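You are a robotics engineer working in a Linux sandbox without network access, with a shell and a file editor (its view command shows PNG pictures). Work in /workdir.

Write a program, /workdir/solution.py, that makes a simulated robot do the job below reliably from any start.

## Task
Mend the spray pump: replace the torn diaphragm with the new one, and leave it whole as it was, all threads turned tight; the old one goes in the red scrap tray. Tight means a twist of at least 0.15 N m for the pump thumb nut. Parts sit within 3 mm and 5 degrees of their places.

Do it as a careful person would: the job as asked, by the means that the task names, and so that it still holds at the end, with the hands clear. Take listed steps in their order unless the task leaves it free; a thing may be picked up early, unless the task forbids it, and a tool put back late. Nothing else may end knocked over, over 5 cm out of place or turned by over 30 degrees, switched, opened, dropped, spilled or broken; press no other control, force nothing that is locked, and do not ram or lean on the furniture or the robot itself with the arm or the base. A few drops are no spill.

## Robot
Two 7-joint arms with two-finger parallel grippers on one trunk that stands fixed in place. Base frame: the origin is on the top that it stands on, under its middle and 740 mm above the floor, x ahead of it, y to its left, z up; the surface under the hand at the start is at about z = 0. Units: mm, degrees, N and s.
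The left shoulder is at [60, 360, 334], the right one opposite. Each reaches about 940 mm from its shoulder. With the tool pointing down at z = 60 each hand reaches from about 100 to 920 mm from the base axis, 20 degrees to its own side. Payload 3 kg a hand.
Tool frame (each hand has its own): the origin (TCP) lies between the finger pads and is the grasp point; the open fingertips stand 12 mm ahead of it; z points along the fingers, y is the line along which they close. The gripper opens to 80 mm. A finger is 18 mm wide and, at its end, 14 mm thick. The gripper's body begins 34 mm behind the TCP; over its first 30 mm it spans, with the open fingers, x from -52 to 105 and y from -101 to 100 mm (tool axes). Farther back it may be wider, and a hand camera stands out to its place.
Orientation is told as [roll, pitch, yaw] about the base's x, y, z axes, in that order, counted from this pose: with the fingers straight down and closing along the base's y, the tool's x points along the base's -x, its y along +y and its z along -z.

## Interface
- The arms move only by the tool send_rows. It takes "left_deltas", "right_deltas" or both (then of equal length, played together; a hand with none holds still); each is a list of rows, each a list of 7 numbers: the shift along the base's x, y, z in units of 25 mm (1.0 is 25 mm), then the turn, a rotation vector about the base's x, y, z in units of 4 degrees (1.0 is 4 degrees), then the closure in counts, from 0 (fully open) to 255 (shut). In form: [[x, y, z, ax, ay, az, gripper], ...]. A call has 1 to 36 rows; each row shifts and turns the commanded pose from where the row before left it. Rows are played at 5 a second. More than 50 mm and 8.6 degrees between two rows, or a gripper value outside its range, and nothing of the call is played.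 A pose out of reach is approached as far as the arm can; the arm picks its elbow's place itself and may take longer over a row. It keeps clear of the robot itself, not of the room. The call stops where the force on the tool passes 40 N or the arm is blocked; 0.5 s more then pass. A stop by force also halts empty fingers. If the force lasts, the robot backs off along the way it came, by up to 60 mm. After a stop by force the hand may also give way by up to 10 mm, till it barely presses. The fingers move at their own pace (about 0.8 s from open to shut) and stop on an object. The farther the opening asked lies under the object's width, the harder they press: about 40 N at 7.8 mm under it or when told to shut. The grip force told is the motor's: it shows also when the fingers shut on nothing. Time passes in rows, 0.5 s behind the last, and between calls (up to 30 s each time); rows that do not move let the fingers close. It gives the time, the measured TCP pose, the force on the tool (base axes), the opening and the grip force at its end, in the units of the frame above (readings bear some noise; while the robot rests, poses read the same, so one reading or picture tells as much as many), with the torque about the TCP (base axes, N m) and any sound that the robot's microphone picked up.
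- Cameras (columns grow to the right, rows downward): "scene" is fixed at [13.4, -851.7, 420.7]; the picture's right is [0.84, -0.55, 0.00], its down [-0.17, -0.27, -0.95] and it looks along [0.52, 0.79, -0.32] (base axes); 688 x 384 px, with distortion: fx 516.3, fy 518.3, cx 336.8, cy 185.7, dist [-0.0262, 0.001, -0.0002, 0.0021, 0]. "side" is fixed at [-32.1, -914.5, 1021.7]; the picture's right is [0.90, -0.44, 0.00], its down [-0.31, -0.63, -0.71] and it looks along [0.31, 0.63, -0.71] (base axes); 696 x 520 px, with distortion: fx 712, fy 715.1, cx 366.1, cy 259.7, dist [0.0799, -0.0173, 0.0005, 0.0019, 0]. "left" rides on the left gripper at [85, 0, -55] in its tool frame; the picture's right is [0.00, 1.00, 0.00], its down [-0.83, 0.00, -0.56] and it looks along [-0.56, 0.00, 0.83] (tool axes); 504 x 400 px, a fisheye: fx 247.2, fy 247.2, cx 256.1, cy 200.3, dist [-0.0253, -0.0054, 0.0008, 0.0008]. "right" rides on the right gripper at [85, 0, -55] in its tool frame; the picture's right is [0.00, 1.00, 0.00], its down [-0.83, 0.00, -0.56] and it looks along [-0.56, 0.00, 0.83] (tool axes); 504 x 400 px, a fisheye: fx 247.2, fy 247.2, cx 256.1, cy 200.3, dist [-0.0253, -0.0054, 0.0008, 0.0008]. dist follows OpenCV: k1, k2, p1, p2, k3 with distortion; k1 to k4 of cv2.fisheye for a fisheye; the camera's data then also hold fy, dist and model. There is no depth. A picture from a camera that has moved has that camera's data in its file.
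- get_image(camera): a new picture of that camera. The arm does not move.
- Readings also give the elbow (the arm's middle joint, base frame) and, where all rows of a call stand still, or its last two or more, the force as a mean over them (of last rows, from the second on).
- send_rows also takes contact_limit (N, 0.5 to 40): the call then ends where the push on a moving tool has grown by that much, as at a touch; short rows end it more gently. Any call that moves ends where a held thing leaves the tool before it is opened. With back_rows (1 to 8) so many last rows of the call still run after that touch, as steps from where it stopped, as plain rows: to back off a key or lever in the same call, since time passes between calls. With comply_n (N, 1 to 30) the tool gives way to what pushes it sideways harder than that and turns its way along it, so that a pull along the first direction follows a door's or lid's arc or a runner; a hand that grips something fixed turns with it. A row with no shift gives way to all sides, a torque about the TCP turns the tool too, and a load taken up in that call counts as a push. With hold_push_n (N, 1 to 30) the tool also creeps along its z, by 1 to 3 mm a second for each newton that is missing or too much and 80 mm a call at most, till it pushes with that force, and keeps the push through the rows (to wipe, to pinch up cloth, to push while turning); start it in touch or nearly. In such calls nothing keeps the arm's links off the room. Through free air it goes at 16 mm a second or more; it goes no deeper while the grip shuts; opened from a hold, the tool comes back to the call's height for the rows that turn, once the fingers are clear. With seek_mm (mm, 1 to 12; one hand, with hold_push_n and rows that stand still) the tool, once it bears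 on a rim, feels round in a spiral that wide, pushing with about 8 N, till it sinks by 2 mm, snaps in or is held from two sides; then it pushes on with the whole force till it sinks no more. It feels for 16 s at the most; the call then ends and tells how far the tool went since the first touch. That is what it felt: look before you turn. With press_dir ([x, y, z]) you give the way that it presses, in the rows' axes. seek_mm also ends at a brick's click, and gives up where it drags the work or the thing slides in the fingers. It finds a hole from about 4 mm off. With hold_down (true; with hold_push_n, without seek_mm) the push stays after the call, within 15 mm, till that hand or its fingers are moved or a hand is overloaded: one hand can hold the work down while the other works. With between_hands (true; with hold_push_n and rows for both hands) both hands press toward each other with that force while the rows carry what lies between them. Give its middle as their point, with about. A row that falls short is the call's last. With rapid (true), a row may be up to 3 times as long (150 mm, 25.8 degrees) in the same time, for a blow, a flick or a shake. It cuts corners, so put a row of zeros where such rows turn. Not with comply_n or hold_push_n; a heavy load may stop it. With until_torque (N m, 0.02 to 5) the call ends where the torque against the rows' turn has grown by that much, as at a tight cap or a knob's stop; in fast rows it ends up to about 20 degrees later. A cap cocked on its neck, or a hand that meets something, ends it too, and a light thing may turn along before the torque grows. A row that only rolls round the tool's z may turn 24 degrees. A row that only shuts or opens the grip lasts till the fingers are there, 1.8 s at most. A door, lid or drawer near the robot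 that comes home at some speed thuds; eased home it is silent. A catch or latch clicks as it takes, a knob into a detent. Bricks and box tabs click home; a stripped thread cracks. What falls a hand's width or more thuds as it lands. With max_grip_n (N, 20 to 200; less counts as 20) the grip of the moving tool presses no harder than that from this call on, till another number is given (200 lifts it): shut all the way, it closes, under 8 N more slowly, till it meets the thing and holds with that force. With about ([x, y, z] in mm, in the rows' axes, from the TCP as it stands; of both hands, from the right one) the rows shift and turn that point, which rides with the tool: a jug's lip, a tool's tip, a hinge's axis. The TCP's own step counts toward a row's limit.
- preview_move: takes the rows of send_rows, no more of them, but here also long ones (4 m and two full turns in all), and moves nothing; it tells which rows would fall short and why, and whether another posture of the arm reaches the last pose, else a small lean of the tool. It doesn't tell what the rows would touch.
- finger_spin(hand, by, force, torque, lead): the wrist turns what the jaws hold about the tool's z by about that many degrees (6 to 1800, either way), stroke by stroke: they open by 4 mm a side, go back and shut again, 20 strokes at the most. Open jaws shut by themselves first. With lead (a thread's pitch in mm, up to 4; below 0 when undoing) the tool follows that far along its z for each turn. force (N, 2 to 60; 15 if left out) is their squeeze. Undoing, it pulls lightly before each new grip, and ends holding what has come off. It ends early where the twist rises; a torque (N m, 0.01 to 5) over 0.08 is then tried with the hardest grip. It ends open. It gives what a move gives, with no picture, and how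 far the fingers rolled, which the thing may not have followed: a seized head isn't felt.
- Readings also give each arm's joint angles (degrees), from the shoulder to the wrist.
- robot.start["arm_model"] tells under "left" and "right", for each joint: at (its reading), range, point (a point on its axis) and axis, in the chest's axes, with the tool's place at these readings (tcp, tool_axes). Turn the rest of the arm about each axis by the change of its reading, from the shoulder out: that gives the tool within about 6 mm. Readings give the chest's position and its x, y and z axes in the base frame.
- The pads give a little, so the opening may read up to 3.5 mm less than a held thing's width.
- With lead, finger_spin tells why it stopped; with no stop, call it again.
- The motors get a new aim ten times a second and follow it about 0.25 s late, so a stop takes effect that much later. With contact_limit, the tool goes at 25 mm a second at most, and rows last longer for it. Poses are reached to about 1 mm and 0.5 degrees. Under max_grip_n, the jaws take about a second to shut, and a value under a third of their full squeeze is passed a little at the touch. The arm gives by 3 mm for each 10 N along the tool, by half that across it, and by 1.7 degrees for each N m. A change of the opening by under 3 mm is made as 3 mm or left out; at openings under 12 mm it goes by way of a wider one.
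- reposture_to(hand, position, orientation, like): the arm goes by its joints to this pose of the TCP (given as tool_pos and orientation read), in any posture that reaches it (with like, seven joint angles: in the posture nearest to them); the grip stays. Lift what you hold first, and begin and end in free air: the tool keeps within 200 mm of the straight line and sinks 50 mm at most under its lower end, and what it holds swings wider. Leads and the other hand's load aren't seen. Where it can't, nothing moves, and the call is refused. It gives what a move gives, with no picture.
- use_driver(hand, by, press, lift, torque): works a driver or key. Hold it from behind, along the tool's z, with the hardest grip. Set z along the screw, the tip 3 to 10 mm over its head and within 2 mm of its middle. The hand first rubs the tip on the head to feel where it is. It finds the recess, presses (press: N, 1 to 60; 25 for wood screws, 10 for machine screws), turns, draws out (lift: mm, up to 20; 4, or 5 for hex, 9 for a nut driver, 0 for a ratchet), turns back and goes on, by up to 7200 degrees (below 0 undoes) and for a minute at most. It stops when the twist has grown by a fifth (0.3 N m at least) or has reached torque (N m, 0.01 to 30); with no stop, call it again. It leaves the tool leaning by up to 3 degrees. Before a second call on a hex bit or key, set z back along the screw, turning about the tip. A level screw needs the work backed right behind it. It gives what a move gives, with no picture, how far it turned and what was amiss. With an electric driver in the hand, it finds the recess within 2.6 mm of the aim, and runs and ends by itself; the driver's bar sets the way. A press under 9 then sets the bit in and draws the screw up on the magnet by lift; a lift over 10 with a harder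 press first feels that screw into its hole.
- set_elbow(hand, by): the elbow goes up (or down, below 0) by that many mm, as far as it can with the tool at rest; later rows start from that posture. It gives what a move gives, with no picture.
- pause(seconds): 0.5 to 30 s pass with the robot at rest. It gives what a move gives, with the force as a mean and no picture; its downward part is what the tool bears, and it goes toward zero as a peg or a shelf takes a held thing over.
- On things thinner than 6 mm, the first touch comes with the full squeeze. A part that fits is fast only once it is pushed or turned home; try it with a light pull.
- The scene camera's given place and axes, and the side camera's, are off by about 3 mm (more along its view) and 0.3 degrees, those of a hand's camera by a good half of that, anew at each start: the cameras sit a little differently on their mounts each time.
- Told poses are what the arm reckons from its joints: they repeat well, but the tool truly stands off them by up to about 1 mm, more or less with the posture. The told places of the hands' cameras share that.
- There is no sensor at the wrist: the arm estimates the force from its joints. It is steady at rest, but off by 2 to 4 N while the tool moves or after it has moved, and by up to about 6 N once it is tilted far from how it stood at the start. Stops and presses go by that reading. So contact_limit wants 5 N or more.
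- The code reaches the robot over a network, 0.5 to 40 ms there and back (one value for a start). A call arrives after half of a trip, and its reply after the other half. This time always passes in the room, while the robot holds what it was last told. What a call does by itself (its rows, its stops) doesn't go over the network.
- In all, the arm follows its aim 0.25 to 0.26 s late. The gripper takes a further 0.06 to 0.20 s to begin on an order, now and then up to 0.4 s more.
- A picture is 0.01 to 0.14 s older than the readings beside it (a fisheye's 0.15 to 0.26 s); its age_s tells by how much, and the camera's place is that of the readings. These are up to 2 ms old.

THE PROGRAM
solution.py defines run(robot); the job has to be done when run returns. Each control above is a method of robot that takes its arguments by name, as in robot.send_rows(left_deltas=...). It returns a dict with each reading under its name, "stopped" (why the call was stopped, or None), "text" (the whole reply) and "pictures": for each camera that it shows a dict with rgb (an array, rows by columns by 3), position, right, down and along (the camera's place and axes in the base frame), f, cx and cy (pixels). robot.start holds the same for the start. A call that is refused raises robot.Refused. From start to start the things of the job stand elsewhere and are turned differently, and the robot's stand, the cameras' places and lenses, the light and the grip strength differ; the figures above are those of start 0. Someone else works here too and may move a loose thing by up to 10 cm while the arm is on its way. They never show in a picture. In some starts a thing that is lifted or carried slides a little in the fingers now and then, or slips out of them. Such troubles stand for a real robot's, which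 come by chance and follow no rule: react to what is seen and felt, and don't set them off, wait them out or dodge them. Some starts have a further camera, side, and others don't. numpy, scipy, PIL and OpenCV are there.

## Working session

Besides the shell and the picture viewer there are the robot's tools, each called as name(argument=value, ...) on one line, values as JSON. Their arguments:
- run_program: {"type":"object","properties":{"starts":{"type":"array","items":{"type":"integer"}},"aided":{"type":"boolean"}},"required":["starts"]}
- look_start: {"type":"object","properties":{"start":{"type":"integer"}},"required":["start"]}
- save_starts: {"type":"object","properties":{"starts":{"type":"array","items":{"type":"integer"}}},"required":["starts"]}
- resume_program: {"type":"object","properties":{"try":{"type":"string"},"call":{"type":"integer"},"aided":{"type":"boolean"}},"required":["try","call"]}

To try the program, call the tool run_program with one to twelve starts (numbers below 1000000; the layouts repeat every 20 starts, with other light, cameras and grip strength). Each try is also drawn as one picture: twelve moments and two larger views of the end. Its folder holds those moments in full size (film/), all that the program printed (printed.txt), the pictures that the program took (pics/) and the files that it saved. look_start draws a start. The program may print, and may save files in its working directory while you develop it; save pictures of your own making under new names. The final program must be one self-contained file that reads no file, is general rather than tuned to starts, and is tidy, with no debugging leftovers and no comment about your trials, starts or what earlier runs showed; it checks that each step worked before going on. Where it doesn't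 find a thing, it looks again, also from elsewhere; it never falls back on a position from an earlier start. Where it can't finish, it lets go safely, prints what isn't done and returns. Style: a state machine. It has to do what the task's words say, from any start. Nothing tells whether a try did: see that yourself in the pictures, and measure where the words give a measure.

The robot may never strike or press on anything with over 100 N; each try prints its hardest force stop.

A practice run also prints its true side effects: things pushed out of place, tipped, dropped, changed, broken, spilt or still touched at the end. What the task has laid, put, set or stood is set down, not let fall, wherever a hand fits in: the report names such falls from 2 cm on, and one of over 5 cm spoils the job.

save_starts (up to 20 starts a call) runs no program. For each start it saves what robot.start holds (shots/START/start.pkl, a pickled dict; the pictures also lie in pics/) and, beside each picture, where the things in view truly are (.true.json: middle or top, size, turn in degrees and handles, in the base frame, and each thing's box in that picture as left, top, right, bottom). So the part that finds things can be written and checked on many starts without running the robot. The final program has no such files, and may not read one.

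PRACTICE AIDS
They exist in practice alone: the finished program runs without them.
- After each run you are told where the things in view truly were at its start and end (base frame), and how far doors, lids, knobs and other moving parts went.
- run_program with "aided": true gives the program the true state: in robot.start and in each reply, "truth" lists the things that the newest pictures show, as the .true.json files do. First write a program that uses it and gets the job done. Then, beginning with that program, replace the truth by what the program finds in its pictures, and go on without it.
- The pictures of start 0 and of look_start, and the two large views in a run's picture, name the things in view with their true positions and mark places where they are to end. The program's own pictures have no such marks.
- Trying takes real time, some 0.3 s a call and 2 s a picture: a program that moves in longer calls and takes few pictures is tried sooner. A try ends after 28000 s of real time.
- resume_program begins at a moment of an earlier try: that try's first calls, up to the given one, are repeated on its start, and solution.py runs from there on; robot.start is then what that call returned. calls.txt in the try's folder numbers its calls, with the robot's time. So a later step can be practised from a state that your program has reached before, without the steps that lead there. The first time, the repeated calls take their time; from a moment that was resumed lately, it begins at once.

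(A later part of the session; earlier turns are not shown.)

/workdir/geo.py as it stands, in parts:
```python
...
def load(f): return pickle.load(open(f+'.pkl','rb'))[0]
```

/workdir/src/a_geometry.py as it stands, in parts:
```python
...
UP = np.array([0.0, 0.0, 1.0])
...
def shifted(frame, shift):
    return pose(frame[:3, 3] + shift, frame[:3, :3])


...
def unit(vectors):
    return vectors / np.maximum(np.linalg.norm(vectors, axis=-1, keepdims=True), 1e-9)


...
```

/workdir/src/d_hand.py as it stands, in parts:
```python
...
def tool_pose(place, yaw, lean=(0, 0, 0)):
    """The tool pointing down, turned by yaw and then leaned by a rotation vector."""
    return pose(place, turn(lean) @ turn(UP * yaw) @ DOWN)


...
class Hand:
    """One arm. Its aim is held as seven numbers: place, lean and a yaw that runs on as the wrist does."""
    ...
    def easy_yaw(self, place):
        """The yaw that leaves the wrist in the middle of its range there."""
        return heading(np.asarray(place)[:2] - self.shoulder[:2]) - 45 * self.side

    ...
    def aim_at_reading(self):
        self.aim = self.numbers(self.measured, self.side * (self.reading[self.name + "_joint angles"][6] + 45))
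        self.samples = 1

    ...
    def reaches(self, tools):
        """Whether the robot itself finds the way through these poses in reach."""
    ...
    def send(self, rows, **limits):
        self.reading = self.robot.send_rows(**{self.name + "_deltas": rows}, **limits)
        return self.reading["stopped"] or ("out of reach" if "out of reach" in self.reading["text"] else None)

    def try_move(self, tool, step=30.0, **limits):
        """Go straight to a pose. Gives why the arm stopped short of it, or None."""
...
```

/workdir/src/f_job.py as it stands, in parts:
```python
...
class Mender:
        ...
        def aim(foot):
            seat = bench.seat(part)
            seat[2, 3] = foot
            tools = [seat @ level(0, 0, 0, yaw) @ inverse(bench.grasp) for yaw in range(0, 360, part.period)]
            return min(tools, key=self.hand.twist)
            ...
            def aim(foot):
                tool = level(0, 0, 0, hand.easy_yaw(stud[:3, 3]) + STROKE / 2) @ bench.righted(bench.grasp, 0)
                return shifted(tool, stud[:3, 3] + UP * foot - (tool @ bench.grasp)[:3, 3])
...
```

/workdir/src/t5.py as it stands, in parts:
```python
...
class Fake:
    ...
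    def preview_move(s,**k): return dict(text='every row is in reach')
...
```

```bash
cd /workdir/runs; grep -n "screw_on" 024_start19/log.txt | head -3; awk '/== screw_on/{c++} c>=2' 024_start19/log.txt | head -50 | cut -c1-220
```

```text
123:  483.9 == screw_on inlet thumb nut table
135:  576.6 == screw_on outlet thumb nut table
160:  654.6 == screw_on outlet thumb nut table
  576.6 == screw_on outlet thumb nut table
  582.8   #59 see_unmoved outlet thumb nut False ag 0.00 table [383.4  22.5   0.4] yaw -101.2 tilt 0.0
  582.8   #59 see_level outlet thumb nut False ag 0.17 table [383.4  22.5   0.4] yaw -101.2 tilt 0.0
  582.8 !! SETBACK it is not where it was
  582.8 == regroup outlet thumb nut table
  586.6 == find outlet thumb nut lost
  598.9   #62 see_seated outlet thumb nut False ag 0.00 lost [0. 0. 0. 0. 0. 0.]
  598.9   #62 see_anyhow outlet thumb nut True ag 0.32 astray [473.2  40.    7.3] yaw 113.9 tilt 77.1
  598.9   !! truth [([280.0, -12.0, 77.0], -67.0, 0), ([464.0, 31.0, 9.0], -45.0, 76)] | seen [463.1  31.7  10.3] astray
  620.6   #67 see_seated outlet thumb nut False ag 0.00 lost [0. 0. 0. 0. 0. 0.]
  620.6   #67 see_anyhow outlet thumb nut True ag 0.31 astray [473.9  39.9   7.2] yaw 70.2 tilt 75.8
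  620.6   !! truth [([280.0, -12.0, 77.0], -67.0, 0), ([464.0, 31.0, 9.0], -45.0, 76)] | seen [463.8  31.6  10.5] astray
  620.6 == set_aside outlet thumb nut astray
  620.6   any_grip (array([ 452.4,   22.3,   21.7,   22.2,  -27. ,    0. , -140.6]), 21, 'slant', 5)
  629.6   #68 see_unmoved outlet thumb nut True ag 0.90 astray [474.   39.7   5.9] yaw 70.9 tilt 76.2
  629.6   any_grip (array([ 453.6,   23. ,   18.1,   22.2,  -27.1,    0. , -140.7]), 21, 'slant', 10)
  634.6   touch 9 False [453.7  23.   18.1] short 0.1 F [0.3, 3.6, 0.5]
  637.3   touch 18 False [453.7  22.9  42.9] short 0.3 F [1.2, 4.2, -1.6]
  638.3   #69 grasp True ag 0.97 [15.3  0.1 24.9] up [-38.3   0.1 -42.6] yaw 168.5 op 19.6
  638.3   parking [280.7  72.6  30.3 -31.6   4.8   0.  -98.8]
  645.9   #70 grasp True ag 0.92 [16.8 -0.  23.9] up [-38.    0.4 -42.9] yaw 168.4 op 19.6
  645.9   parking [280.4  70.5  30.2 -31.2   4.6   0.  -99. ]
  649.8   touch 6 True [280.3  70.8  30.2] short 4.0 F [1.1, -2.0, -0.5]
  653.6   touch 20 False [284.7 101.3  81.3] short 0.4 F [0.5, -1.1, -2.6]
  654.6   #71 see_unmoved outlet thumb nut True ag 0.93 table [280.7  71.6  -0.1] yaw 89.7 tilt 0.0
  654.6 == screw_on outlet thumb nut table
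  659.1   #72 see_unmoved outlet thumb nut True ag 0.92 table [280.   70.2  -0.1] yaw 90.4 tilt 0.0
  663.6   touch 9 False [280.   69.9  23.8] short 0.6 F [1.7, -0.1, 0.3]
  664.6   #73 see_unmoved outlet thumb nut True ag 0.91 table [280.2  70.9   0.1] yaw 91.0 tilt 0.1
  667.4   touch 18 False [280.3  70.4  49.8] short 0.6 F [-0.9, -0.9, -3.8]
  668.4   #74 grasp True ag 0.90 [ 0.6  0.2 23.7] up [  0.8   0.  -57.3] yaw 171.0 op 19.8
  670.7   !! stop out of reach [279.2  69.  119.2]
  670.7 !! SETBACK the arm stopped: out of reach
  670.7 == regroup outlet thumb nut hand
  671.7   !! stop out of reach [279.2  69.4 122.6]
  671.7   touch 18 True [279.2  69.4 122.6] short 36.6 F [-1.3, -1.1, -1.1]
  673.7   !! stop out of reach [279.6  70.1 126.4]
  673.7   touch 20 True [279.6  70.1 126.4] short 56.2 F [-1.0, -1.8, -1.4]
  673.7 == find outlet thumb nut lost
  678.7   !! stop out of reach [278.9 128.1 145.5]
  678.7 !! SETBACK the arm stopped: out of reach
  678.7 == regroup outlet thumb nut lost
  679.4 == find outlet thumb nut lost
  686.5   #76 see_seated outlet thumb nut False ag 0.00 lost [0. 0. 0. 0. 0. 0.]
  686.5   #76 see_level outlet thumb nut True ag 0.91 table [279.6  69.4   0.5] yaw 25.4 tilt 0.0
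  686.5   #76 see_anyhow outlet thumb nut True ag 0.91 table [279.6  69.4   0.5] yaw 25.4 tilt 0.0
  686.5   !! truth [([280.0, -12.0, 77.0], -67.0, 0), ([279.0, 70.0, 14.0], 16.0, 0)] | seen [279.6  69.4  14. ] table
  686.5 == screw_on outlet thumb nut table
  694.7   #77 see_unmoved outlet thumb nut True ag 0.90 table [279.5  69.2  -0.2] yaw 26.8 tilt 0.0
  699.4   touch 9 False [279.   69.1  23.5] short 1.0 F [-1.0, 0.3, 1.6]
```

```bash
cd /workdir/runs; grep -n "INJECT\|SETBACK" 024_start23/log.txt | head -5; awk '/== fit/{c++} c>=1' 024_start23/log.txt | head -50 | cut -c1-220
```

```text
96:  394.1 !! INJECT drop of new diaphragm [ 230.6 -149.6   96.2]
97:  394.1 !! SETBACK it slipped out of the fingers
110:  434.2 !! SETBACK the jaws shut to 28 mm instead of 54 mm
120:  449.7 !! SETBACK there was no way to take hold of it
129:  471.3 !! SETBACK there was no way to take hold of it
  326.4 == fit new diaphragm table
  326.4   any_grip (array([ 249.2, -385.1,   19.2,  -12.9,    7.6,    0. , -120.3]), 14.6, 'slant', 0)
  337.5   #30 see_unmoved new diaphragm True ag 0.95 table [ 249.9 -387.2   -0.1] yaw 63.7 tilt 0.0
  337.5   any_grip (array([ 251.2, -385.8,   19.2,   -7.4,    6.7,    0. , -132.3]), 14.6, 'slant', 0)
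  343.1   #31 see_unmoved new diaphragm True ag 0.97 table [ 250.1 -387.4   -0.1] yaw 63.6 tilt 0.0
  343.1   any_grip (array([ 251.1, -385.8,   19.3,   -8.5,    5.3,    0. , -121.7]), 14.6, 'slant', 0)
  347.7   #32 see_unmoved new diaphragm True ag 0.97 table [ 250.1 -387.3   -0.1] yaw 63.8 tilt 0.0
  347.7   any_grip (array([ 251.1, -385.7,   19.2,   -8.7,    5. ,    0. , -120. ]), 14.6, 'slant', 0)
  353.3   touch 9 False [ 251.1 -386.    19.1] short 0.4 F [-0.5, 0.5, 1.0]
  354.4   #33 see_unmoved new diaphragm True ag 0.92 table [ 250.  -387.1   -0.1] yaw 63.7 tilt 0.2
  357.1   touch 18 False [ 251.  -385.7   44.2] short 0.1 F [-1.2, 1.8, -2.2]
  358.1   #34 grasp True ag 0.94 [ 1.6  0.2 19.3] up [ -9.7  -0.5 -56.5] yaw 176.2 op 14.0
  358.1   parking [ 231.7 -299.2   19.3   -3.8    8.9    0.  -153.7]
  362.5   #35 grasp True ag 0.95 [ 1.7  0.2 19.3] up [ -9.6  -0.4 -56.5] yaw 176.2 op 14.0
  362.5   parking [ 231.  -298.6   19.3   -7.8    5.7    0.  -123.7]
  366.4   #36 grasp True ag 0.94 [ 1.7  0.  19.3] up [ -9.7  -0.3 -56.5] yaw 176.2 op 14.3
  366.4   parking [ 231.2 -298.6   19.3   -7.9    5.6    0.  -123.8]
  370.9   touch 6 True [ 231.  -298.3   19.4] short 4.1 F [0.2, 0.2, 0.2]
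  374.7   touch 20 False [ 237.  -290.4   79.1] short 0.6 F [0.2, 1.7, -0.7]
  375.7   #37 see_unmoved new diaphragm True ag 0.97 table [ 230.1 -299.6    0. ] yaw 60.2 tilt 0.0
  375.7 == fit new diaphragm table
  379.4   #38 see_unmoved new diaphragm True ag 0.97 table [ 230.4 -299.6    0.2] yaw 60.1 tilt 0.0
  384.1   touch 9 False [ 230.7 -299.2   16.4] short 0.5 F [-1.2, 0.9, 0.0]
  385.1   #39 see_unmoved new diaphragm True ag 0.94 table [ 230.1 -299.7   -0.1] yaw 60.1 tilt 0.2
  387.7   touch 18 False [ 230.8 -299.6   42.1] short 0.6 F [-0.3, 2.4, -1.3]
  388.7   #40 grasp True ag 0.87 [-0.2 -0.  16.6] up [  0.1  -0.  -57.3] yaw -179.9 op 14.7
  394.1 !! INJECT drop of new diaphragm [ 230.6 -149.6   96.2]
  394.1 !! SETBACK it slipped out of the fingers
  394.1 == regroup new diaphragm lost
  397.1 == find new diaphragm lost
  407.3   #43 see_unmoved inlet thumb nut True ag 0.91 table [155.  -45.    0.3] yaw 91.0 tilt 0.0
  407.3   #43 see_unmoved outlet thumb nut True ag 0.95 table [ 125.7 -150.2    0.5] yaw -119.7 tilt 0.1
  407.3   #43 see_seated new diaphragm False ag 0.15 lost [-0.1 -0.5  0.6 -0.  -2.5  0.2]
  407.3   #43 see_anyhow new diaphragm True ag 0.14 astray [ 231.5 -164.8   66.1] yaw 88.5 tilt 154.2
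  407.3   !! truth [([232.0, -164.0, 69.0], 88.0, 26)] | seen [ 231.4 -167.7   60.3] astray
  407.3 == set_aside new diaphragm astray
  407.3   any_grip (array([ 230.8, -189.1,   84.7,   20. ,   -0.6,    0. ,  -91.5]), 54, 'slant', 75)
  422.8   #44 see_unmoved new diaphragm True ag 0.99 astray [ 231.5 -165.4   65.9] yaw 88.3 tilt 154.3
  422.8   any_grip (array([ 230.8, -189.6,   84.4,   20. ,   -0.9,    0. ,  -91.5]), 54, 'slant', 75)
  432.4   touch 9 False [ 230.9 -189.2   84.5] short 0.4 F [0.8, 1.5, 1.4]
  434.2 !! SETBACK the jaws shut to 28 mm instead of 54 mm
  434.2 == regroup new diaphragm astray
  438.1 == find new diaphragm lost
  449.7   #47 see_unmoved outlet thumb nut True ag 0.95 table [ 125.9 -150.4    0.4] yaw -120.1 tilt 0.1
  449.7   #47 see_seated new diaphragm False ag 0.11 lost [ 0.9  0.9 -0.2  0.3  0.   1.6]
  449.7   #47 see_anyhow new diaphragm True ag 0.23 astray [ 261.1 -188.6   37.1] yaw 115.8 tilt 48.7
  449.7   !! truth [([266.0, -190.0, 41.0], 116.0, 48)] | seen [ 265.7 -190.4   41.4] astray
  449.7 == set_aside new diaphragm astray
  449.7   any_grip None
  449.7   !! shove None
```

```bash
cd /workdir/runs; ls 024_start19 | grep -v pkl; awk '$0 ~ /6[67][0-9]\.[0-9]/' 024_start19/calls.txt | grep -n "" | sed -n 1,25p | cut -c1-260; head -3 024_start19/calls.txt | cut -c1-200; python3 - <<'EOF'
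import pickle
s=pickle.load(open('/workdir/shots/0/start.pkl','rb'))
for j in s['arm_model']['left']['joints'] if 'joints' in s['arm_model']['left'] else [s['arm_model']['left']]: print(j)
EOF
```

```text
calls.txt
film
film.png
log.txt
pics
printed.txt
solution.py
1:535 660.6 s send_rows
2:536 663.6 s send_rows
3:537 664.6 s pause
4:538 664.6 s get_image
5:539 665.9 s send_rows
6:540 667.4 s send_rows
7:541 668.4 s pause
8:542 668.4 s get_image
9:543 670.0 s send_rows
10:544 670.7 s send_rows
11:545 671.7 s send_rows
12:546 672.8 s send_rows
13:547 673.7 s send_rows
14:548 674.9 s send_rows
15:549 674.9 s preview_move
16:550 674.9 s preview_move
17:551 675.0 s preview_move
18:552 675.0 s preview_move
19:553 675.0 s preview_move
20:554 675.0 s preview_move
21:555 675.1 s preview_move
22:556 675.1 s preview_move
23:557 675.2 s preview_move
24:558 675.2 s preview_move
25:559 675.2 s preview_move
1 1.6 s send_rows
2 5.3 s send_rows
3 6.2 s send_rows
{'at': [19.77, 12.26, 4.34, 103.9, -0.94, 63.89, 24.35], 'range': [[-164.0, 164.0], [-99.0, 99.0], [-164.0, 164.0], [6.0, 174.0], [-164.0, 164.0], [-33.0, 179.0], [-209.0, 119.0]], 'point': [[60.0, 360.0, 0.0], [60.0, 360.0, 0.0], [123.1, 337.3, 308.8], [196.7, 304.2, 291.4], [544.2, 147.8, 196.4], [544.2, 147.8, 196.4], [624.2, 111.3, 89.3]], 'axis': [[0.0, 0.0, -1.0], [0.3383, 0.9411, 0.0], [-0.1998, 0.0718, -0.9772], [0.4069, 0.9133, -0.0161], [-0.8172, 0.3718, 0.4403], [0.4135, 0.9105, -0.0013], [0.0008, 0.0011, 1.0]], 'slides': [False, False, False, False, False, False, False], 'tcp': [624.1, 111.2, -10.7], 'tool_axes': [[-1.0, 0.0014, 0.0008], [0.0014, 1.0, -0.0011], [-0.0008, -0.0011, -1.0]]}
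```

```bash
cd /workdir; cat > solution.py <<'EOF'
def run(robot):
    r = robot.start
    print(r['left_joint angles'], r['left_elbow'], r['left_tool_pos'], r['left_orientation'])
    p = robot.preview_move(left_deltas=[[0,0,2,0,0,0,255]])
    print(p['text'][:500])
    r = robot.send_rows(left_deltas=[[0,0,0.8,0,0,0,255]]*3)
    print(r['text'][:400]); print(r['left_joint angles'], r['left_elbow'], r['left_tool_pos'], r['left_orientation'])
    r = robot.set_elbow(hand='left', by=200)
    print(r['text'][:200]); print(r['left_joint angles'], r['left_elbow'], r['left_tool_pos'], r['left_orientation'])
EOF
```

```text
(no output)
```

resume_program(try="024_start19", call=543, aided=true)

```text
start 19: the program ran to its end; ended at 672 s after 3 calls; force stops 0; side effects: dp nut1 is still touched; picture: runs/025_start19/film.png
truly, at the start (base frame, mm): new diaphragm middle [430.0, -296.0, 7.0], turned -152.0 degrees; valve plate middle [280.0, -50.0, 51.0], turned -90.0 degrees; pump head middle [286.0, -50.0, 67.0], turned -90.0 degrees; pump thumb nut middle [280.0, -12.0, 76.0], turned -90.0 degrees; pump thumb nut middle [280.0, -88.0, 76.0], turned -90.0 degrees; torn diaphragm middle [280.0, -50.0, 48.0], turned -90.0 degrees; red scrap tray top [300.0, 330.0, 4.0], turned -90.0 degrees; pump leaflet middle [656.0, -10.0, 133.0], turned -91.0 degrees; scrap tray middle [300.0, 330.0, 11.0], turned -90.0 degrees
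truly, at the end (base frame, mm): new diaphragm middle [280.0, -50.0, 48.0], turned -90.0 degrees; valve plate middle [281.0, -51.0, 51.0], turned -90.0 degrees; pump head middle [287.0, -51.0, 67.0], turned -90.0 degrees; pump thumb nut middle [280.0, -12.0, 77.0], turned -67.0 degrees; pump thumb nut middle [279.0, 70.0, 111.0], turned 15.0 degrees; torn diaphragm middle [314.0, 330.0, 11.0], turned -90.0 degrees; red scrap tray top [300.0, 330.0, 4.0], turned -90.0 degrees; scrap tray middle [300.0, 330.0, 11.0], turned -90.0 degrees; pump leaflet middle [656.0, -10.0, 133.0], turned -91.0 degrees
[76.2, 20.2, -27.8, 130.0, -163.2, -33.1, 118.2] [139.9, 196.8, 605.1] [279.6, 68.9, 120.0] [0.1, 0.1, -97.4]
left hand would fall short: row 1 (row 1: joint 5, 6, 7 at its end (1 is at the shoulder); short by 48.0 mm and 1.0 degrees; another posture of the arm reaches the last pose)
t: 670.8
left_tool_pos: [279.3, 69.2, 121.7]
left_orientation: [0.6, 0.0, -97.4]
left_ft_force: [-1.1, 1.6, -0.5]
left_ft_torque: [-0.19, -0.13, 0.13]
left_opening: 19.8
left_grip_force: 43.2
left_joint angles: [76.8, 19.6, -28.2, 130.5, -163.7, -32.7, 118.9]
left_elbow: [138.0, 199.0, 607.0]
left hand out of reach, approached as far as the arm can: row 1 (row 1: joint 5, 6, 7 at its end (1 is at 
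[76.8, 19.6, -28.2, 130.5, -163.7, -32.7, 118.9] [138.0, 199.0, 607.0] [279.3, 69.2, 121.7] [0.6, 0.0, -97.4]
t: 671.6
left_tool_pos: [279.3, 69.1, 121.6]
left_orientation: [0.6, 0.0, -97.4]
left_ft_force: [-1.1, 1.6, -0.5]
left_ft_torque: [-0.19, -0.14, 0.15]
left_opening: 19.8
left_grip_force: 42.9
left_joi
[76.8, 19.6, -28.2, 130.4, -163.7, -32.7, 118.9] [138.0, 199.0, 607.0] [279.3, 69.1, 121.6] [0.6, 0.0, -97.4]
```

```bash
cd /workdir/src; cat a_geometry.py d_hand.py > ../solution.py; cat >> ../solution.py <<'EOF'
def run(robot):
    h = Hand(robot, 'left'); h.closure = 255.0
    def st(*a): r = h.reading; print(*a, r['left_joint angles'], r['left_tool_pos'], r['left_orientation'], h.aim.round(1))
    st('start')
    place = np.r_[h.aim[:2], 280]
    outward = unit((place - h.shoulder) * (1, 1, 0))
    ok = []
    for lean in range(0, 71, 10):
        for dy in (0, 40, -40):
            tool = tool_pose(place, h.aim[6] + dy, np.cross(outward, UP) * lean)
            if h.reaches([tool]): ok.append((lean, dy, tool))
    print([o[:2] for o in ok])
    if ok: st(h.try_move(ok[0][2]))
    h.reading = robot.reposture_to(hand='left', position=[float(v) for v in place + UP*20], orientation=[0, 0, float(h.easy_yaw(place))], like=[50, 0, 0, 120, 0, 50, -45])
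    h.aim_at_reading()
    st(h.reading['text'][-200:], h.reading['t'])
    st(h.try_move(shifted(h.tool, -UP*100)))
EOF
```

```text
(no output)
```

resume_program(try="024_start19", call=543, aided=true)

```text
start 19: the program crashed; ended at 670 s after 0 calls; force stops 0; side effects: dp nut1 is still touched; picture: runs/026_start19/film.png
truly, at the start (base frame, mm): new diaphragm middle [430.0, -296.0, 7.0], turned -152.0 degrees; valve plate middle [280.0, -50.0, 51.0], turned -90.0 degrees; pump head middle [286.0, -50.0, 67.0], turned -90.0 degrees; pump thumb nut middle [280.0, -12.0, 76.0], turned -90.0 degrees; pump thumb nut middle [280.0, -88.0, 76.0], turned -90.0 degrees; torn diaphragm middle [280.0, -50.0, 48.0], turned -90.0 degrees; red scrap tray top [300.0, 330.0, 4.0], turned -90.0 degrees; pump leaflet middle [656.0, -10.0, 133.0], turned -91.0 degrees; scrap tray middle [300.0, 330.0, 11.0], turned -90.0 degrees
truly, at the end (base frame, mm): new diaphragm middle [280.0, -50.0, 48.0], turned -90.0 degrees; valve plate middle [281.0, -51.0, 51.0], turned -90.0 degrees; pump head middle [287.0, -51.0, 67.0], turned -90.0 degrees; pump thumb nut middle [280.0, -12.0, 77.0], turned -67.0 degrees; pump thumb nut middle [279.0, 70.0, 109.0], turned 15.0 degrees; torn diaphragm middle [314.0, 330.0, 11.0], turned -90.0 degrees; red scrap tray top [300.0, 330.0, 4.0], turned -90.0 degrees; scrap tray middle [300.0, 330.0, 11.0], turned -90.0 degrees; pump leaflet middle [656.0, -10.0, 133.0], turned -91.0 degrees
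Traceback (most recent call last):
  File "solution.py", line 414, in run
    h = Hand(robot, 'left'); h.closure = 255.0
  File "solution.py", line 289, in __init__
    self.aim_at_reading()
    ~~~~~~~~~~~~~~~~~~~^^
  File "solution.py", line 331, in aim_at_reading
    self.aim = self.numbers(self.measured, self.side * (self.reading[self.name + "_joint angles"][6] + 45))
                            ^^^^^^^^^^^^^
  File "solution.py", line 294, in measured
    return pose(self.reading[self.name + "_tool_pos"], rotation @ DOWN)
                                                                  ^^^^
NameError: name 'DOWN' is not defined
```

```bash
cd /workdir/src; (cat a_geometry.py b_shapes.py d_hand.py; sed -n '/^def run(robot)/,$p' ../solution.py) > /tmp/s.py; cp /tmp/s.py ../solution.py
```

```text
(no output)
```

resume_program(try="024_start19", call=543, aided=true)

```text
start 19: the program crashed; ended at 671 s after 25 calls; force stops 0; side effects: dp nut1 is still touched; picture: runs/027_start19/film.png
truly, at the start (base frame, mm): new diaphragm middle [430.0, -296.0, 7.0], turned -152.0 degrees; valve plate middle [280.0, -50.0, 51.0], turned -90.0 degrees; pump head middle [286.0, -50.0, 67.0], turned -90.0 degrees; pump thumb nut middle [280.0, -12.0, 76.0], turned -90.0 degrees; pump thumb nut middle [280.0, -88.0, 76.0], turned -90.0 degrees; torn diaphragm middle [280.0, -50.0, 48.0], turned -90.0 degrees; red scrap tray top [300.0, 330.0, 4.0], turned -90.0 degrees; pump leaflet middle [656.0, -10.0, 133.0], turned -91.0 degrees; scrap tray middle [300.0, 330.0, 11.0], turned -90.0 degrees
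truly, at the end (base frame, mm): new diaphragm middle [280.0, -50.0, 48.0], turned -90.0 degrees; valve plate middle [281.0, -51.0, 51.0], turned -90.0 degrees; pump head middle [287.0, -51.0, 67.0], turned -90.0 degrees; pump thumb nut middle [280.0, -12.0, 77.0], turned -67.0 degrees; pump thumb nut middle [279.0, 70.0, 110.0], turned 15.0 degrees; torn diaphragm middle [314.0, 330.0, 11.0], turned -90.0 degrees; red scrap tray top [300.0, 330.0, 4.0], turned -90.0 degrees; scrap tray middle [300.0, 330.0, 11.0], turned -90.0 degrees; pump leaflet middle [656.0, -10.0, 133.0], turned -91.0 degrees
start [76.2, 20.2, -27.8, 130.0, -163.2, -33.1, 118.2] [279.6, 68.9, 120.0] [0.1, 0.1, -97.4] [ 2.796e+02  6.890e+01  1.200e+02  1.000e-01 -1.000e-01  0.000e+00
 -9.740e+01]
[]
Traceback (most recent call last):
  File "solution.py", line 490, in run
    h.reading = robot.reposture_to(hand='left', position=[float(v) for v in place + UP*20], orientation=[0, 0, float(h.easy_yaw(place))], like=[50, 0, 0, 120, 0, 50, -45])
                ~~~~~~~~~~~~~~~~~~^^^^^^^^^^^^^^^^^^^^^^^^^^^^^^^^^^^^^^^^^^^^^^^^^^^^^^^^^^^^^^^^^^^^^^^^^^^^^^^^^^^^^^^^^^^^^^^^^^^^^^^^^^^^^^^^^^^^^^^^^^^^^^^^^^^^^^^^^
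Refused: it found no way there; nothing moved
```

```bash
cd /workdir/src; cat a_geometry.py b_shapes.py d_hand.py > ../solution.py; cat >> ../solution.py <<'EOF'
def run(robot):
    np.set_printoptions(precision=1, suppress=True)
    h = Hand(robot, 'left'); h.closure = 255.0
    def st(*a): r = h.reading; print(*a, r['left_joint angles'], r['left_tool_pos'], r['left_orientation'], r['t'])
    for place in [(280,70,300),(280,70,220),(280,70,160),(350,150,300),(400,200,250),(300,200,300),(450,100,300)]:
      for like in ([70, 20, -20, 130, 10, 35, -50], [50, 0, 0, 120, 0, 50, -45], None):
        for yaw in (-97, -20, -170):
            try:
                h.reading = robot.reposture_to(hand='left', position=list(map(float, place)), orientation=[0, 0, yaw], **({'like': like} if like else {}))
            except robot.Refused as e:
                print(place, like is None, yaw, str(e)[:30], end=' | '); continue
            st('OK', place, like, yaw, h.reading['text'][-150:])
            return
EOF
```

```text
(no output)
```

resume_program(try="024_start19", call=543, aided=true)

```text
start 19: the program ran to its end; ended at 671 s after 63 calls; force stops 0; side effects: dp nut1 is still touched; picture: runs/028_start19/film.png
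truly, at the start (base frame, mm): new diaphragm middle [430.0, -296.0, 7.0], turned -152.0 degrees; valve plate middle [280.0, -50.0, 51.0], turned -90.0 degrees; pump head middle [286.0, -50.0, 67.0], turned -90.0 degrees; pump thumb nut middle [280.0, -12.0, 76.0], turned -90.0 degrees; pump thumb nut middle [280.0, -88.0, 76.0], turned -90.0 degrees; torn diaphragm middle [280.0, -50.0, 48.0], turned -90.0 degrees; red scrap tray top [300.0, 330.0, 4.0], turned -90.0 degrees; pump leaflet middle [656.0, -10.0, 133.0], turned -91.0 degrees; scrap tray middle [300.0, 330.0, 11.0], turned -90.0 degrees
truly, at the end (base frame, mm): new diaphragm middle [280.0, -50.0, 48.0], turned -90.0 degrees; valve plate middle [281.0, -51.0, 51.0], turned -90.0 degrees; pump head middle [287.0, -51.0, 67.0], turned -90.0 degrees; pump thumb nut middle [280.0, -12.0, 77.0], turned -67.0 degrees; pump thumb nut middle [279.0, 70.0, 110.0], turned 15.0 degrees; torn diaphragm middle [314.0, 330.0, 11.0], turned -90.0 degrees; red scrap tray top [300.0, 330.0, 4.0], turned -90.0 degrees; scrap tray middle [300.0, 330.0, 11.0], turned -90.0 degrees; pump leaflet middle [656.0, -10.0, 133.0], turned -91.0 degrees
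ound no way there; nothing | (280, 70, 160) False -97 it found no way there; nothing | (280, 70, 160) False -20 it found no way there; nothing | (280, 70, 160) False -170 it found no way there; nothing | (280, 70, 160) True -97 it found no way there; nothing | (280, 70, 160) True -20 it found no way there; nothing | (280, 70, 160) True -170 it found no way there; nothing | (350, 150, 300) False -97 it found no way there; nothing | (350, 150, 300) False -20 it found no way there; nothing | (350, 150, 300) False -170 it found no way there; nothing | (350, 150, 300) False -97 it found no way there; nothing | (350, 150, 300) False -20 it found no way there; nothing | (350, 150, 300) False -170 it found no way there; nothing | (350, 150, 300) True -97 it found no way there; nothing | (350, 150, 300) True -20 it found no way there; nothing | (350, 150, 300) True -170 it found no way there; nothing | (400, 200, 250) False -97 it found no way there; nothing | (400, 200, 250) False -20 it found no way there; nothing | (400, 200, 250) False -170 it found no way there; nothing | (400, 200, 250) False -97 it found no way there; nothing | (400, 200, 250) False -20 it found no way there; nothing | (400, 200, 250) False -170 it found no way there; nothing | (400, 200, 250) True -97 it found no way there; nothing | (400, 200, 250) True -20 it found no way there; nothing | (400, 200, 250) True -170 it found no way there; nothing | (300, 200, 300) False -97 it found no way there; nothing | (300, 200, 300) False -20 it found no way there; nothing | (300, 200, 300) False -170 it found no way there; nothing | (300, 200, 300) False -97 it found no way there; nothing | (300, 200, 300) False -20 it found no way there; nothing | (300, 200, 300) False -170 it found no way there; nothing | (300, 200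, 300) True -97 it found no way there; nothing | (300, 200, 300) True -20 it found no way there; nothing | (300, 200, 300) True -170 it found no way there; nothing | (450, 100, 300) False -97 it found no way there; nothing | (450, 100, 300) False -20 it found no way there; nothing | (450, 100, 300) False -170 it found no way there; nothing | (450, 100, 300) False -97 it found no way there; nothing | (450, 100, 300) False -20 it found no way there; nothing | (450, 100, 300) False -170 it found no way there; nothing | (450, 100, 300) True -97 it found no way there; nothing | (450, 100, 300) True -20 it found no way there; nothing | (450, 100, 300) True -170 it found no way there; nothing |
```

```bash
cd /workdir/src; cat a_geometry.py b_shapes.py d_hand.py > ../solution.py; cat >> ../solution.py <<'EOF'
def run(robot):
    np.set_printoptions(precision=1, suppress=True)
    h = Hand(robot, 'left'); h.closure = 255.0
    def st(*a): r = h.reading; print(*a, r['left_joint angles'], r['left_tool_pos'], r['left_orientation'], r['t'])
    def rep():
        for place in [(280,70,300),(350,150,300)]:
            try:
                h.reading = robot.reposture_to(hand='left', position=list(map(float, place)), orientation=[0, 0, -97], like=[70, 20, -20, 130, 10, 35, -50])
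            except robot.Refused as e:
                continue
            st('OK', place); return True
    def rel(shift, rot):
        rows = [[*(np.array(shift) / 25 / 4), *(np.array(rot) / 4 / 4), 255.0]] * 4
        s = h.send([[float(v) for v in r] for r in rows]); h.aim_at_reading(); st(s, shift, np.round(rot))
    out = unit((h.aim[:3] - h.shoulder) * (1, 1, 0)); ax = np.cross(out, UP)
    rel((0, 0, 0), ax * 15 + UP * 15)
    if rep(): return
    for k in range(4):
        rel((0, 0, 40), ax * 15)
        if rep(): return
EOF
```

```text
(no output)
```

resume_program(try="024_start19", call=543, aided=true)

```text
start 19: the program ran to its end; ended at 675 s after 15 calls; force stops 0; side effects: dp nut1 is still touched; picture: runs/029_start19/film.png
truly, at the start (base frame, mm): new diaphragm middle [430.0, -296.0, 7.0], turned -152.0 degrees; valve plate middle [280.0, -50.0, 51.0], turned -90.0 degrees; pump head middle [286.0, -50.0, 67.0], turned -90.0 degrees; pump thumb nut middle [280.0, -12.0, 76.0], turned -90.0 degrees; pump thumb nut middle [280.0, -88.0, 76.0], turned -90.0 degrees; torn diaphragm middle [280.0, -50.0, 48.0], turned -90.0 degrees; red scrap tray top [300.0, 330.0, 4.0], turned -90.0 degrees; pump leaflet middle [656.0, -10.0, 133.0], turned -91.0 degrees; scrap tray middle [300.0, 330.0, 11.0], turned -90.0 degrees
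truly, at the end (base frame, mm): new diaphragm middle [280.0, -50.0, 48.0], turned -90.0 degrees; valve plate middle [281.0, -51.0, 51.0], turned -90.0 degrees; pump head middle [287.0, -51.0, 67.0], turned -90.0 degrees; pump thumb nut middle [280.0, -12.0, 77.0], turned -67.0 degrees; pump thumb nut middle [283.0, 66.0, 138.0], turned 31.0 degrees; torn diaphragm middle [314.0, 330.0, 11.0], turned -90.0 degrees; red scrap tray top [300.0, 330.0, 4.0], turned -90.0 degrees; scrap tray middle [300.0, 330.0, 11.0], turned -90.0 degrees; pump leaflet middle [656.0, -10.0, 133.0], turned -91.0 degrees
None (0, 0, 0) [-12.  -9.  15.] [91.8, 11.5, -45.2, 142.4, -152.4, -16.4, 119.9] [279.7, 69.7, 120.3] [8.9, -11.7, -83.6] 671.3
out of reach (0, 0, 40) [-12.  -9.   0.] [132.4, 3.5, -86.0, 148.6, -153.7, -8.8, 119.3] [279.6, 70.2, 142.5] [13.7, -19.0, -84.9] 672.5
out of reach (0, 0, 40) [-12.  -9.   0.] [147.0, 2.9, -100.8, 149.1, -153.8, -8.0, 119.1] [280.3, 70.0, 145.1] [14.1, -19.9, -85.0] 673.4
out of reach (0, 0, 40) [-12.  -9.   0.] [158.2, 3.2, -111.6, 149.4, -154.4, -7.6, 119.8] [280.4, 69.8, 147.1] [14.8, -20.2, -85.3] 674.1
out of reach (0, 0, 40) [-12.  -9.   0.] [161.3, 3.4, -114.6, 149.6, -154.2, -7.2, 119.9] [280.6, 68.7, 147.8] [15.3, -20.5, -85.4] 675.0
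```

```bash
cd /workdir; sed -i 's/rel((0, 0, 0), ax \* 15 + UP \* 15)/rel((0, 0, -10), -UP * 30); rel((0, 0, 0), -UP * 30); rel((0, 0, 0), -UP * 30); print(rep()); rel((0,0,0), ax * 15)/' solution.py
```

```text
(no output)
```

resume_program(try="024_start19", call=543, aided=true)

```text
start 19: the program ran to its end; ended at 682 s after 10 calls; force stops 0; side effects: dp nut1 is still touched; picture: runs/030_start19/film.png
truly, at the start (base frame, mm): new diaphragm middle [430.0, -296.0, 7.0], turned -152.0 degrees; valve plate middle [280.0, -50.0, 51.0], turned -90.0 degrees; pump head middle [286.0, -50.0, 67.0], turned -90.0 degrees; pump thumb nut middle [280.0, -12.0, 76.0], turned -90.0 degrees; pump thumb nut middle [280.0, -88.0, 76.0], turned -90.0 degrees; torn diaphragm middle [280.0, -50.0, 48.0], turned -90.0 degrees; red scrap tray top [300.0, 330.0, 4.0], turned -90.0 degrees; pump leaflet middle [656.0, -10.0, 133.0], turned -91.0 degrees; scrap tray middle [300.0, 330.0, 11.0], turned -90.0 degrees
truly, at the end (base frame, mm): new diaphragm middle [280.0, -50.0, 48.0], turned -90.0 degrees; valve plate middle [281.0, -51.0, 51.0], turned -90.0 degrees; pump head middle [287.0, -51.0, 67.0], turned -90.0 degrees; pump thumb nut middle [280.0, -12.0, 77.0], turned -67.0 degrees; pump thumb nut middle [281.0, 70.0, 289.0], turned 15.0 degrees; torn diaphragm middle [314.0, 330.0, 11.0], turned -90.0 degrees; red scrap tray top [300.0, 330.0, 4.0], turned -90.0 degrees; scrap tray middle [300.0, 330.0, 11.0], turned -90.0 degrees; pump leaflet middle [656.0, -10.0, 133.0], turned -91.0 degrees
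None (0, 0, -10) [ -0.  -0. -30.] [77.0, 21.8, -29.5, 130.3, -160.1, -32.1, 84.8] [280.1, 70.1, 109.7] [0.0, 0.1, -127.5] 671.4
None (0, 0, 0) [ -0.  -0. -30.] [81.8, 22.7, -35.1, 130.7, -156.3, -32.7, 51.0] [279.8, 69.7, 110.2] [-0.1, 0.2, -157.5] 672.8
None (0, 0, 0) [ -0.  -0. -30.] [80.9, 22.4, -34.2, 130.8, -156.6, -32.4, 21.2] [279.6, 69.7, 109.9] [0.0, 0.1, 172.4] 674.1
None
None (0, 0, 0) [-12.  -9.   0.] [75.8, 11.0, -31.7, 143.6, -147.0, -14.3, 6.5] [279.9, 69.9, 110.1] [10.8, 10.5, 173.3] 675.5
None (0, 0, 40) [-12.  -9.   0.] [109.9, -16.7, -74.3, 160.1, -126.2, 7.3, -30.8] [279.5, 69.9, 150.3] [22.3, 20.7, 176.3] 678.3
OK (280, 70, 300) [50.0, -30.8, 2.7, 153.9, 1.5, 56.8, -45.7] [280.5, 70.1, 300.4] [0.1, 0.0, -97.2] 682.3
```

```bash
cd /workdir; grep -n " 43[2-4]\.[0-9] s" runs/024_start23/calls.txt; cat > solution.py <<'EOF'
import cv2, numpy as np
def run(robot):
    ims=[]
    def shot():
        robot.pause(seconds=0.5); r = robot.get_image(camera='left'); ims.append(r['pictures']['left']['rgb'][100:400,100:400]); print([(t['centre'],t['yaw'],t['tilt']) for t in r['truth'] if 'new' in t['name']])
    shot()
    for op in (52, 46, 40):
        r = robot.send_rows(left_deltas=[[0]*6+[(80-op)/80*255]], max_grip_n=40); print(op, r['left_opening'], r['left_grip_force']); 
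    shot()
    r = robot.send_rows(left_deltas=[[0]*6+[255]], max_grip_n=20); print(r['left_opening'], r['left_grip_force']); shot()
    r = robot.send_rows(left_deltas=[[0,0,0.2,0,0,0,255]]*8); print(r['left_opening'], r['left_grip_force'], r['stopped'], r['left_ft_force']); shot()
    cv2.imwrite('/workdir/v/m.png' if False else 'm.png', np.hstack(ims)[...,::-1])
EOF
```

```text
454:454 432.4 s send_rows
455:455 434.2 s send_rows
```

resume_program(try="024_start23", call=454, aided=true)

```text
start 23: the program ran to its end; ended at 444 s after 13 calls; force stops 0; side effects: dp diaphragm is still touched; picture: runs/031_start23/film.png
truly, at the start (base frame, mm): new diaphragm middle [250.0, -388.0, 7.0], turned 64.0 degrees; valve plate middle [230.0, -150.0, 51.0], turned -90.0 degrees; pump head middle [237.0, -150.0, 67.0], turned -90.0 degrees; pump thumb nut middle [230.0, -112.0, 76.0], turned -90.0 degrees; pump thumb nut middle [230.0, -188.0, 76.0], turned -90.0 degrees; torn diaphragm middle [230.0, -150.0, 48.0], turned -90.0 degrees; red scrap tray top [250.0, 230.0, 4.0], turned -90.0 degrees; pump leaflet middle [477.0, -38.0, 133.0], turned -95.0 degrees
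truly, at the end (base frame, mm): new diaphragm middle [232.0, -162.0, 109.0], turned 88.0 degrees; valve plate middle [350.0, -331.0, 6.0], turned -90.0 degrees; pump head middle [291.0, 15.0, 10.0], turned -90.0 degrees; pump thumb nut middle [155.0, -45.0, 14.0], turned -33.0 degrees; pump thumb nut middle [126.0, -150.0, 14.0], turned 115.0 degrees; torn diaphragm middle [266.0, 211.0, 11.0], turned -89.0 degrees; red scrap tray top [252.0, 229.0, 4.0], turned -90.0 degrees; pump leaflet middle [477.0, -38.0, 133.0], turned -95.0 degrees; scrap tray middle [252.0, 229.0, 11.0], turned -90.0 degrees
[([232.0, -164.0, 69.0], 88.0, 26)]
52 52.4 2.0
46 37.0 4.6
40 39.8 5.3
[([232.0, -162.0, 69.0], 88.0, 25)]
32.2 18.0
[([232.0, -162.0, 69.0], 88.0, 25)]
31.3 17.5 None [-0.6, 1.4, -0.8]
[([232.0, -162.0, 109.0], 88.0, 25)]
```

```bash
cd /workdir/runs; grep -n "moved as the hand" -B7 024_start17/log.txt | cut -c1-170 | head -36; grep -n "moved as the hand" -B4 -A8 024_start21/log.txt | cut -c1-170; grep "shove" -B3 -A8 024_start17/log.txt | cut -c1-170 | head -40
```

```text
186-  635.5   !! truth [([307.0, -294.0, 9.0], 41.0, 3)] | seen [ 306.2 -293.9    8.3] table
187-  635.5 == fit new diaphragm table
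188-  635.5   any_grip (array([ 306.2, -293.9,   21.3,    0.1,    0.1,   -0. , -142.9]), 14.6, 'slant', 0)
189-  644.0   #70 see_unmoved new diaphragm True ag 0.88 table [ 304.9 -294.8    0.3] yaw 40.4 tilt 0.2
190-  644.0   any_grip (array([ 304.9, -294.8,   19.8,    0.1,    0.1,   -0. , -139.9]), 14.6, 'slant', 0)
191-  648.8   touch 9 False [ 305.1 -294.4   19.7] short 0.5 F [0.1, -0.3, 1.1]
192-  649.8   #71 see_unmoved new diaphragm False ag 0.58 table [ 304.9 -294.8    0.3] yaw 40.4 tilt 0.2
193:  649.8 !! SETBACK it was moved as the hand came
--
202-  668.1   any_grip (array([ 306.1, -293.8,   21.3,    0. ,   -0.1,    0. ,  -84.7]), 14.6, 'slant', 0)
203-  677.8   #75 see_unmoved new diaphragm True ag 0.91 table [ 306.3 -295.     0.3] yaw -140.5 tilt 0.1
204-  677.8   any_grip (array([ 306.3, -295. ,   19.8,    0.1,    0.1,   -0. , -136.3]), 14.6, 'slant', 0)
205-  681.9   #76 see_unmoved new diaphragm True ag 0.88 table [ 305.2 -294.6    0.3] yaw -140.0 tilt 0.2
206-  681.9   any_grip (array([ 305.2, -294.6,   19.8,    0. ,    0. ,   -0. , -141.5]), 14.6, 'slant', 0)
207-  687.7   touch 9 False [ 305.  -294.    20.1] short 0.7 F [-0.8, -1.6, 2.8]
208-  688.8   #77 see_unmoved new diaphragm False ag 0.60 table [ 305.2 -294.6    0.3] yaw -140.0 tilt 0.2
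209:  688.8 !! SETBACK it was moved as the hand came
--
220-  715.3   any_grip (array([ 304.9, -294.6,   19.7,    0. ,   -0.1,    0. ,  -85.1]), 14.6, 'slant', 0)
221-  719.8   #82 see_unmoved new diaphragm True ag 0.88 table [ 306.2 -295.1    0.3] yaw -140.6 tilt 0.1
222-  719.8   any_grip (array([ 306.2, -295.1,   19.8,    0.1,    0.1,   -0. , -144.3]), 14.6, 'slant', 0)
223-  724.3   #83 see_unmoved new diaphragm True ag 0.84 table [ 304.8 -294.4    0.3] yaw -139.7 tilt 0.1
224-  724.3   any_grip (array([ 304.8, -294.5,   19.8,    0.1,    0.1,   -0. , -151.6]), 14.6, 'slant', 0)
225-  729.9   touch 9 False [ 304.8 -294.8   19.4] short 0.5 F [1.0, -0.4, 1.2]
226-  730.9   #84 see_unmoved new diaphragm False ag 0.60 table [ 304.8 -294.4    0.3] yaw -139.7 tilt 0.1
227:  730.9 !! SETBACK it was moved as the hand came
--
241-  770.0   #90 see_unmoved new diaphragm True ag 0.89 table [ 305.1 -294.7    0.3] yaw 40.1 tilt 0.1
242-  770.0   any_grip (array([ 305.1, -294.7,   19.8,    0.1,    0. ,   -0. , -150.6]), 14.6, 'slant', 0)
243-  773.2   #91 see_unmoved new diaphragm True ag 0.82 table [ 304.9 -294.3    0.2] yaw 40.5 tilt 0.2
244-  773.2   any_grip (array([ 304.9, -294.3,   19.7,    0.1,    0.1,   -0. , -136.9]), 14.6, 'slant', 0)
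245-  776.3   #92 see_unmoved new diaphragm True ag 0.92 table [ 305.2 -294.6    0.3] yaw 40.1 tilt 0.2
246-  780.0   touch 9 False [ 304.2 -294.4   19.7] short 0.7 F [-2.9, -1.3, 1.2]
247-  781.0   #93 see_unmoved new diaphragm False ag 0.58 table [ 305.2 -294.6    0.3] yaw 40.1 tilt 0.2
248:  781.0 !! SETBACK it was moved as the hand came
114-  458.8 == screw_on inlet thumb nut table
115-  464.0   #50 see_unmoved inlet thumb nut True ag 0.90 table [ 225.6 -115.2   -0.2] yaw 117.3 tilt 0.0
116-  468.7   touch 9 False [ 225.6 -115.2   24.6] short 0.3 F [-0.1, 0.8, 2.2]
117-  469.7   #51 see_unmoved inlet thumb nut False ag 0.00 table [ 225.6 -115.2   -0.2] yaw 117.3 tilt 0.0
118:  469.7 !! SETBACK it was moved as the hand came
119-  469.7 == regroup inlet thumb nut table
120-  475.9 == find inlet thumb nut lost
121-  485.1   #54 see_unmoved outlet thumb nut True ag 0.90 table [240.5 -10.5   0.4] yaw -179.9 tilt 0.1
122-  485.1   #54 see_seated inlet thumb nut False ag 0.00 lost [0. 0. 0. 0. 0. 0.]
123-  485.1   #54 see_anyhow inlet thumb nut True ag 0.35 astray [ 159.6 -141.6   11. ] yaw -93.0 tilt 89.8
124-  485.1   !! truth [([173.0, -142.0, 10.0], 88.0, 90), ([240.0, -10.0, 14.0], 64.0, 0)] | seen [ 173.1 -142.    11.1] astray
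125-  506.6   #59 see_seated inlet thumb nut False ag 0.00 lost [0. 0. 0. 0. 0. 0.]
126-  506.6   #59 see_anyhow inlet thumb nut True ag 0.33 astray [ 159.2 -141.5   11.4] yaw -90.3 tilt 91.1
  437.3   !! truth [([349.0, 119.0, 23.0], -90.0, 15)] | seen [348.5 116.3  13.8] astray
  437.3 == discard torn diaphragm astray
  437.3   any_grip None
  437.3   !! shove (array([ 329.6,   45.8,   22.3,    0. ,   -0. ,    0. , -195. ]), array([338.4,  78.7,  22.3]))
  446.9   touch 9 False [329.3  45.9  22.7] short 0.5 F [-2.0, -0.1, 1.2]
  449.2   touch 10 False [338.4  78.7  22.3] short 0.0 F [-1.9, -1.9, 0.4]
  451.5   touch 20 False [336.2  70.6  62.1] short 0.4 F [-1.8, -0.2, -1.4]
  451.5 !! SETBACK there was no way to take hold of it
  451.5 == regroup torn diaphragm astray
  455.7 == find torn diaphragm lost
  470.1   #45 see_seated torn diaphragm False ag 0.10 lost [-0.5  1.1 -2.8 -0.4 -0.8 -1. ]
  470.1   #45 see_anyhow torn diaphragm True ag 0.98 astray [355.  139.5  15.2] yaw 87.1 tilt 11.1
--
  560.1   !! truth [([296.0, -278.0, 30.0], 48.0, 29)] | seen [ 295.5 -277.7   30.1] astray
  560.1 == set_aside new diaphragm astray
  560.1   any_grip None
  560.1   !! shove (array([ 278.9, -215.9,   38.6,    0. ,   -0. ,    0. ,   15. ]), array([ 295.5, -277.7,   38.6]))
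  577.3   touch 9 False [ 279.2 -215.9   38.4] short 0.4 F [-0.7, -1.3, 2.2]
  581.2   touch 10 False [ 295.3 -277.4   38.4] short 0.4 F [-1.8, -0.2, 0.5]
  583.5   touch 20 False [ 294.  -270.2   79.3] short 0.9 F [-2.2, 0.0, -1.5]
  583.5 !! SETBACK there was no way to take hold of it
  583.5 == regroup new diaphragm astray
  587.3 == find new diaphragm lost
  596.7   #63 see_unmoved outlet thumb nut True ag 0.88 table [ 404.4 -304.9    0.1] yaw -121.4 tilt 0.0
  596.7   #63 see_seated new diaphragm False ag 0.11 lost [ 0.2 -0.3 -1.  -0.2 -0.5 -0.3]
```

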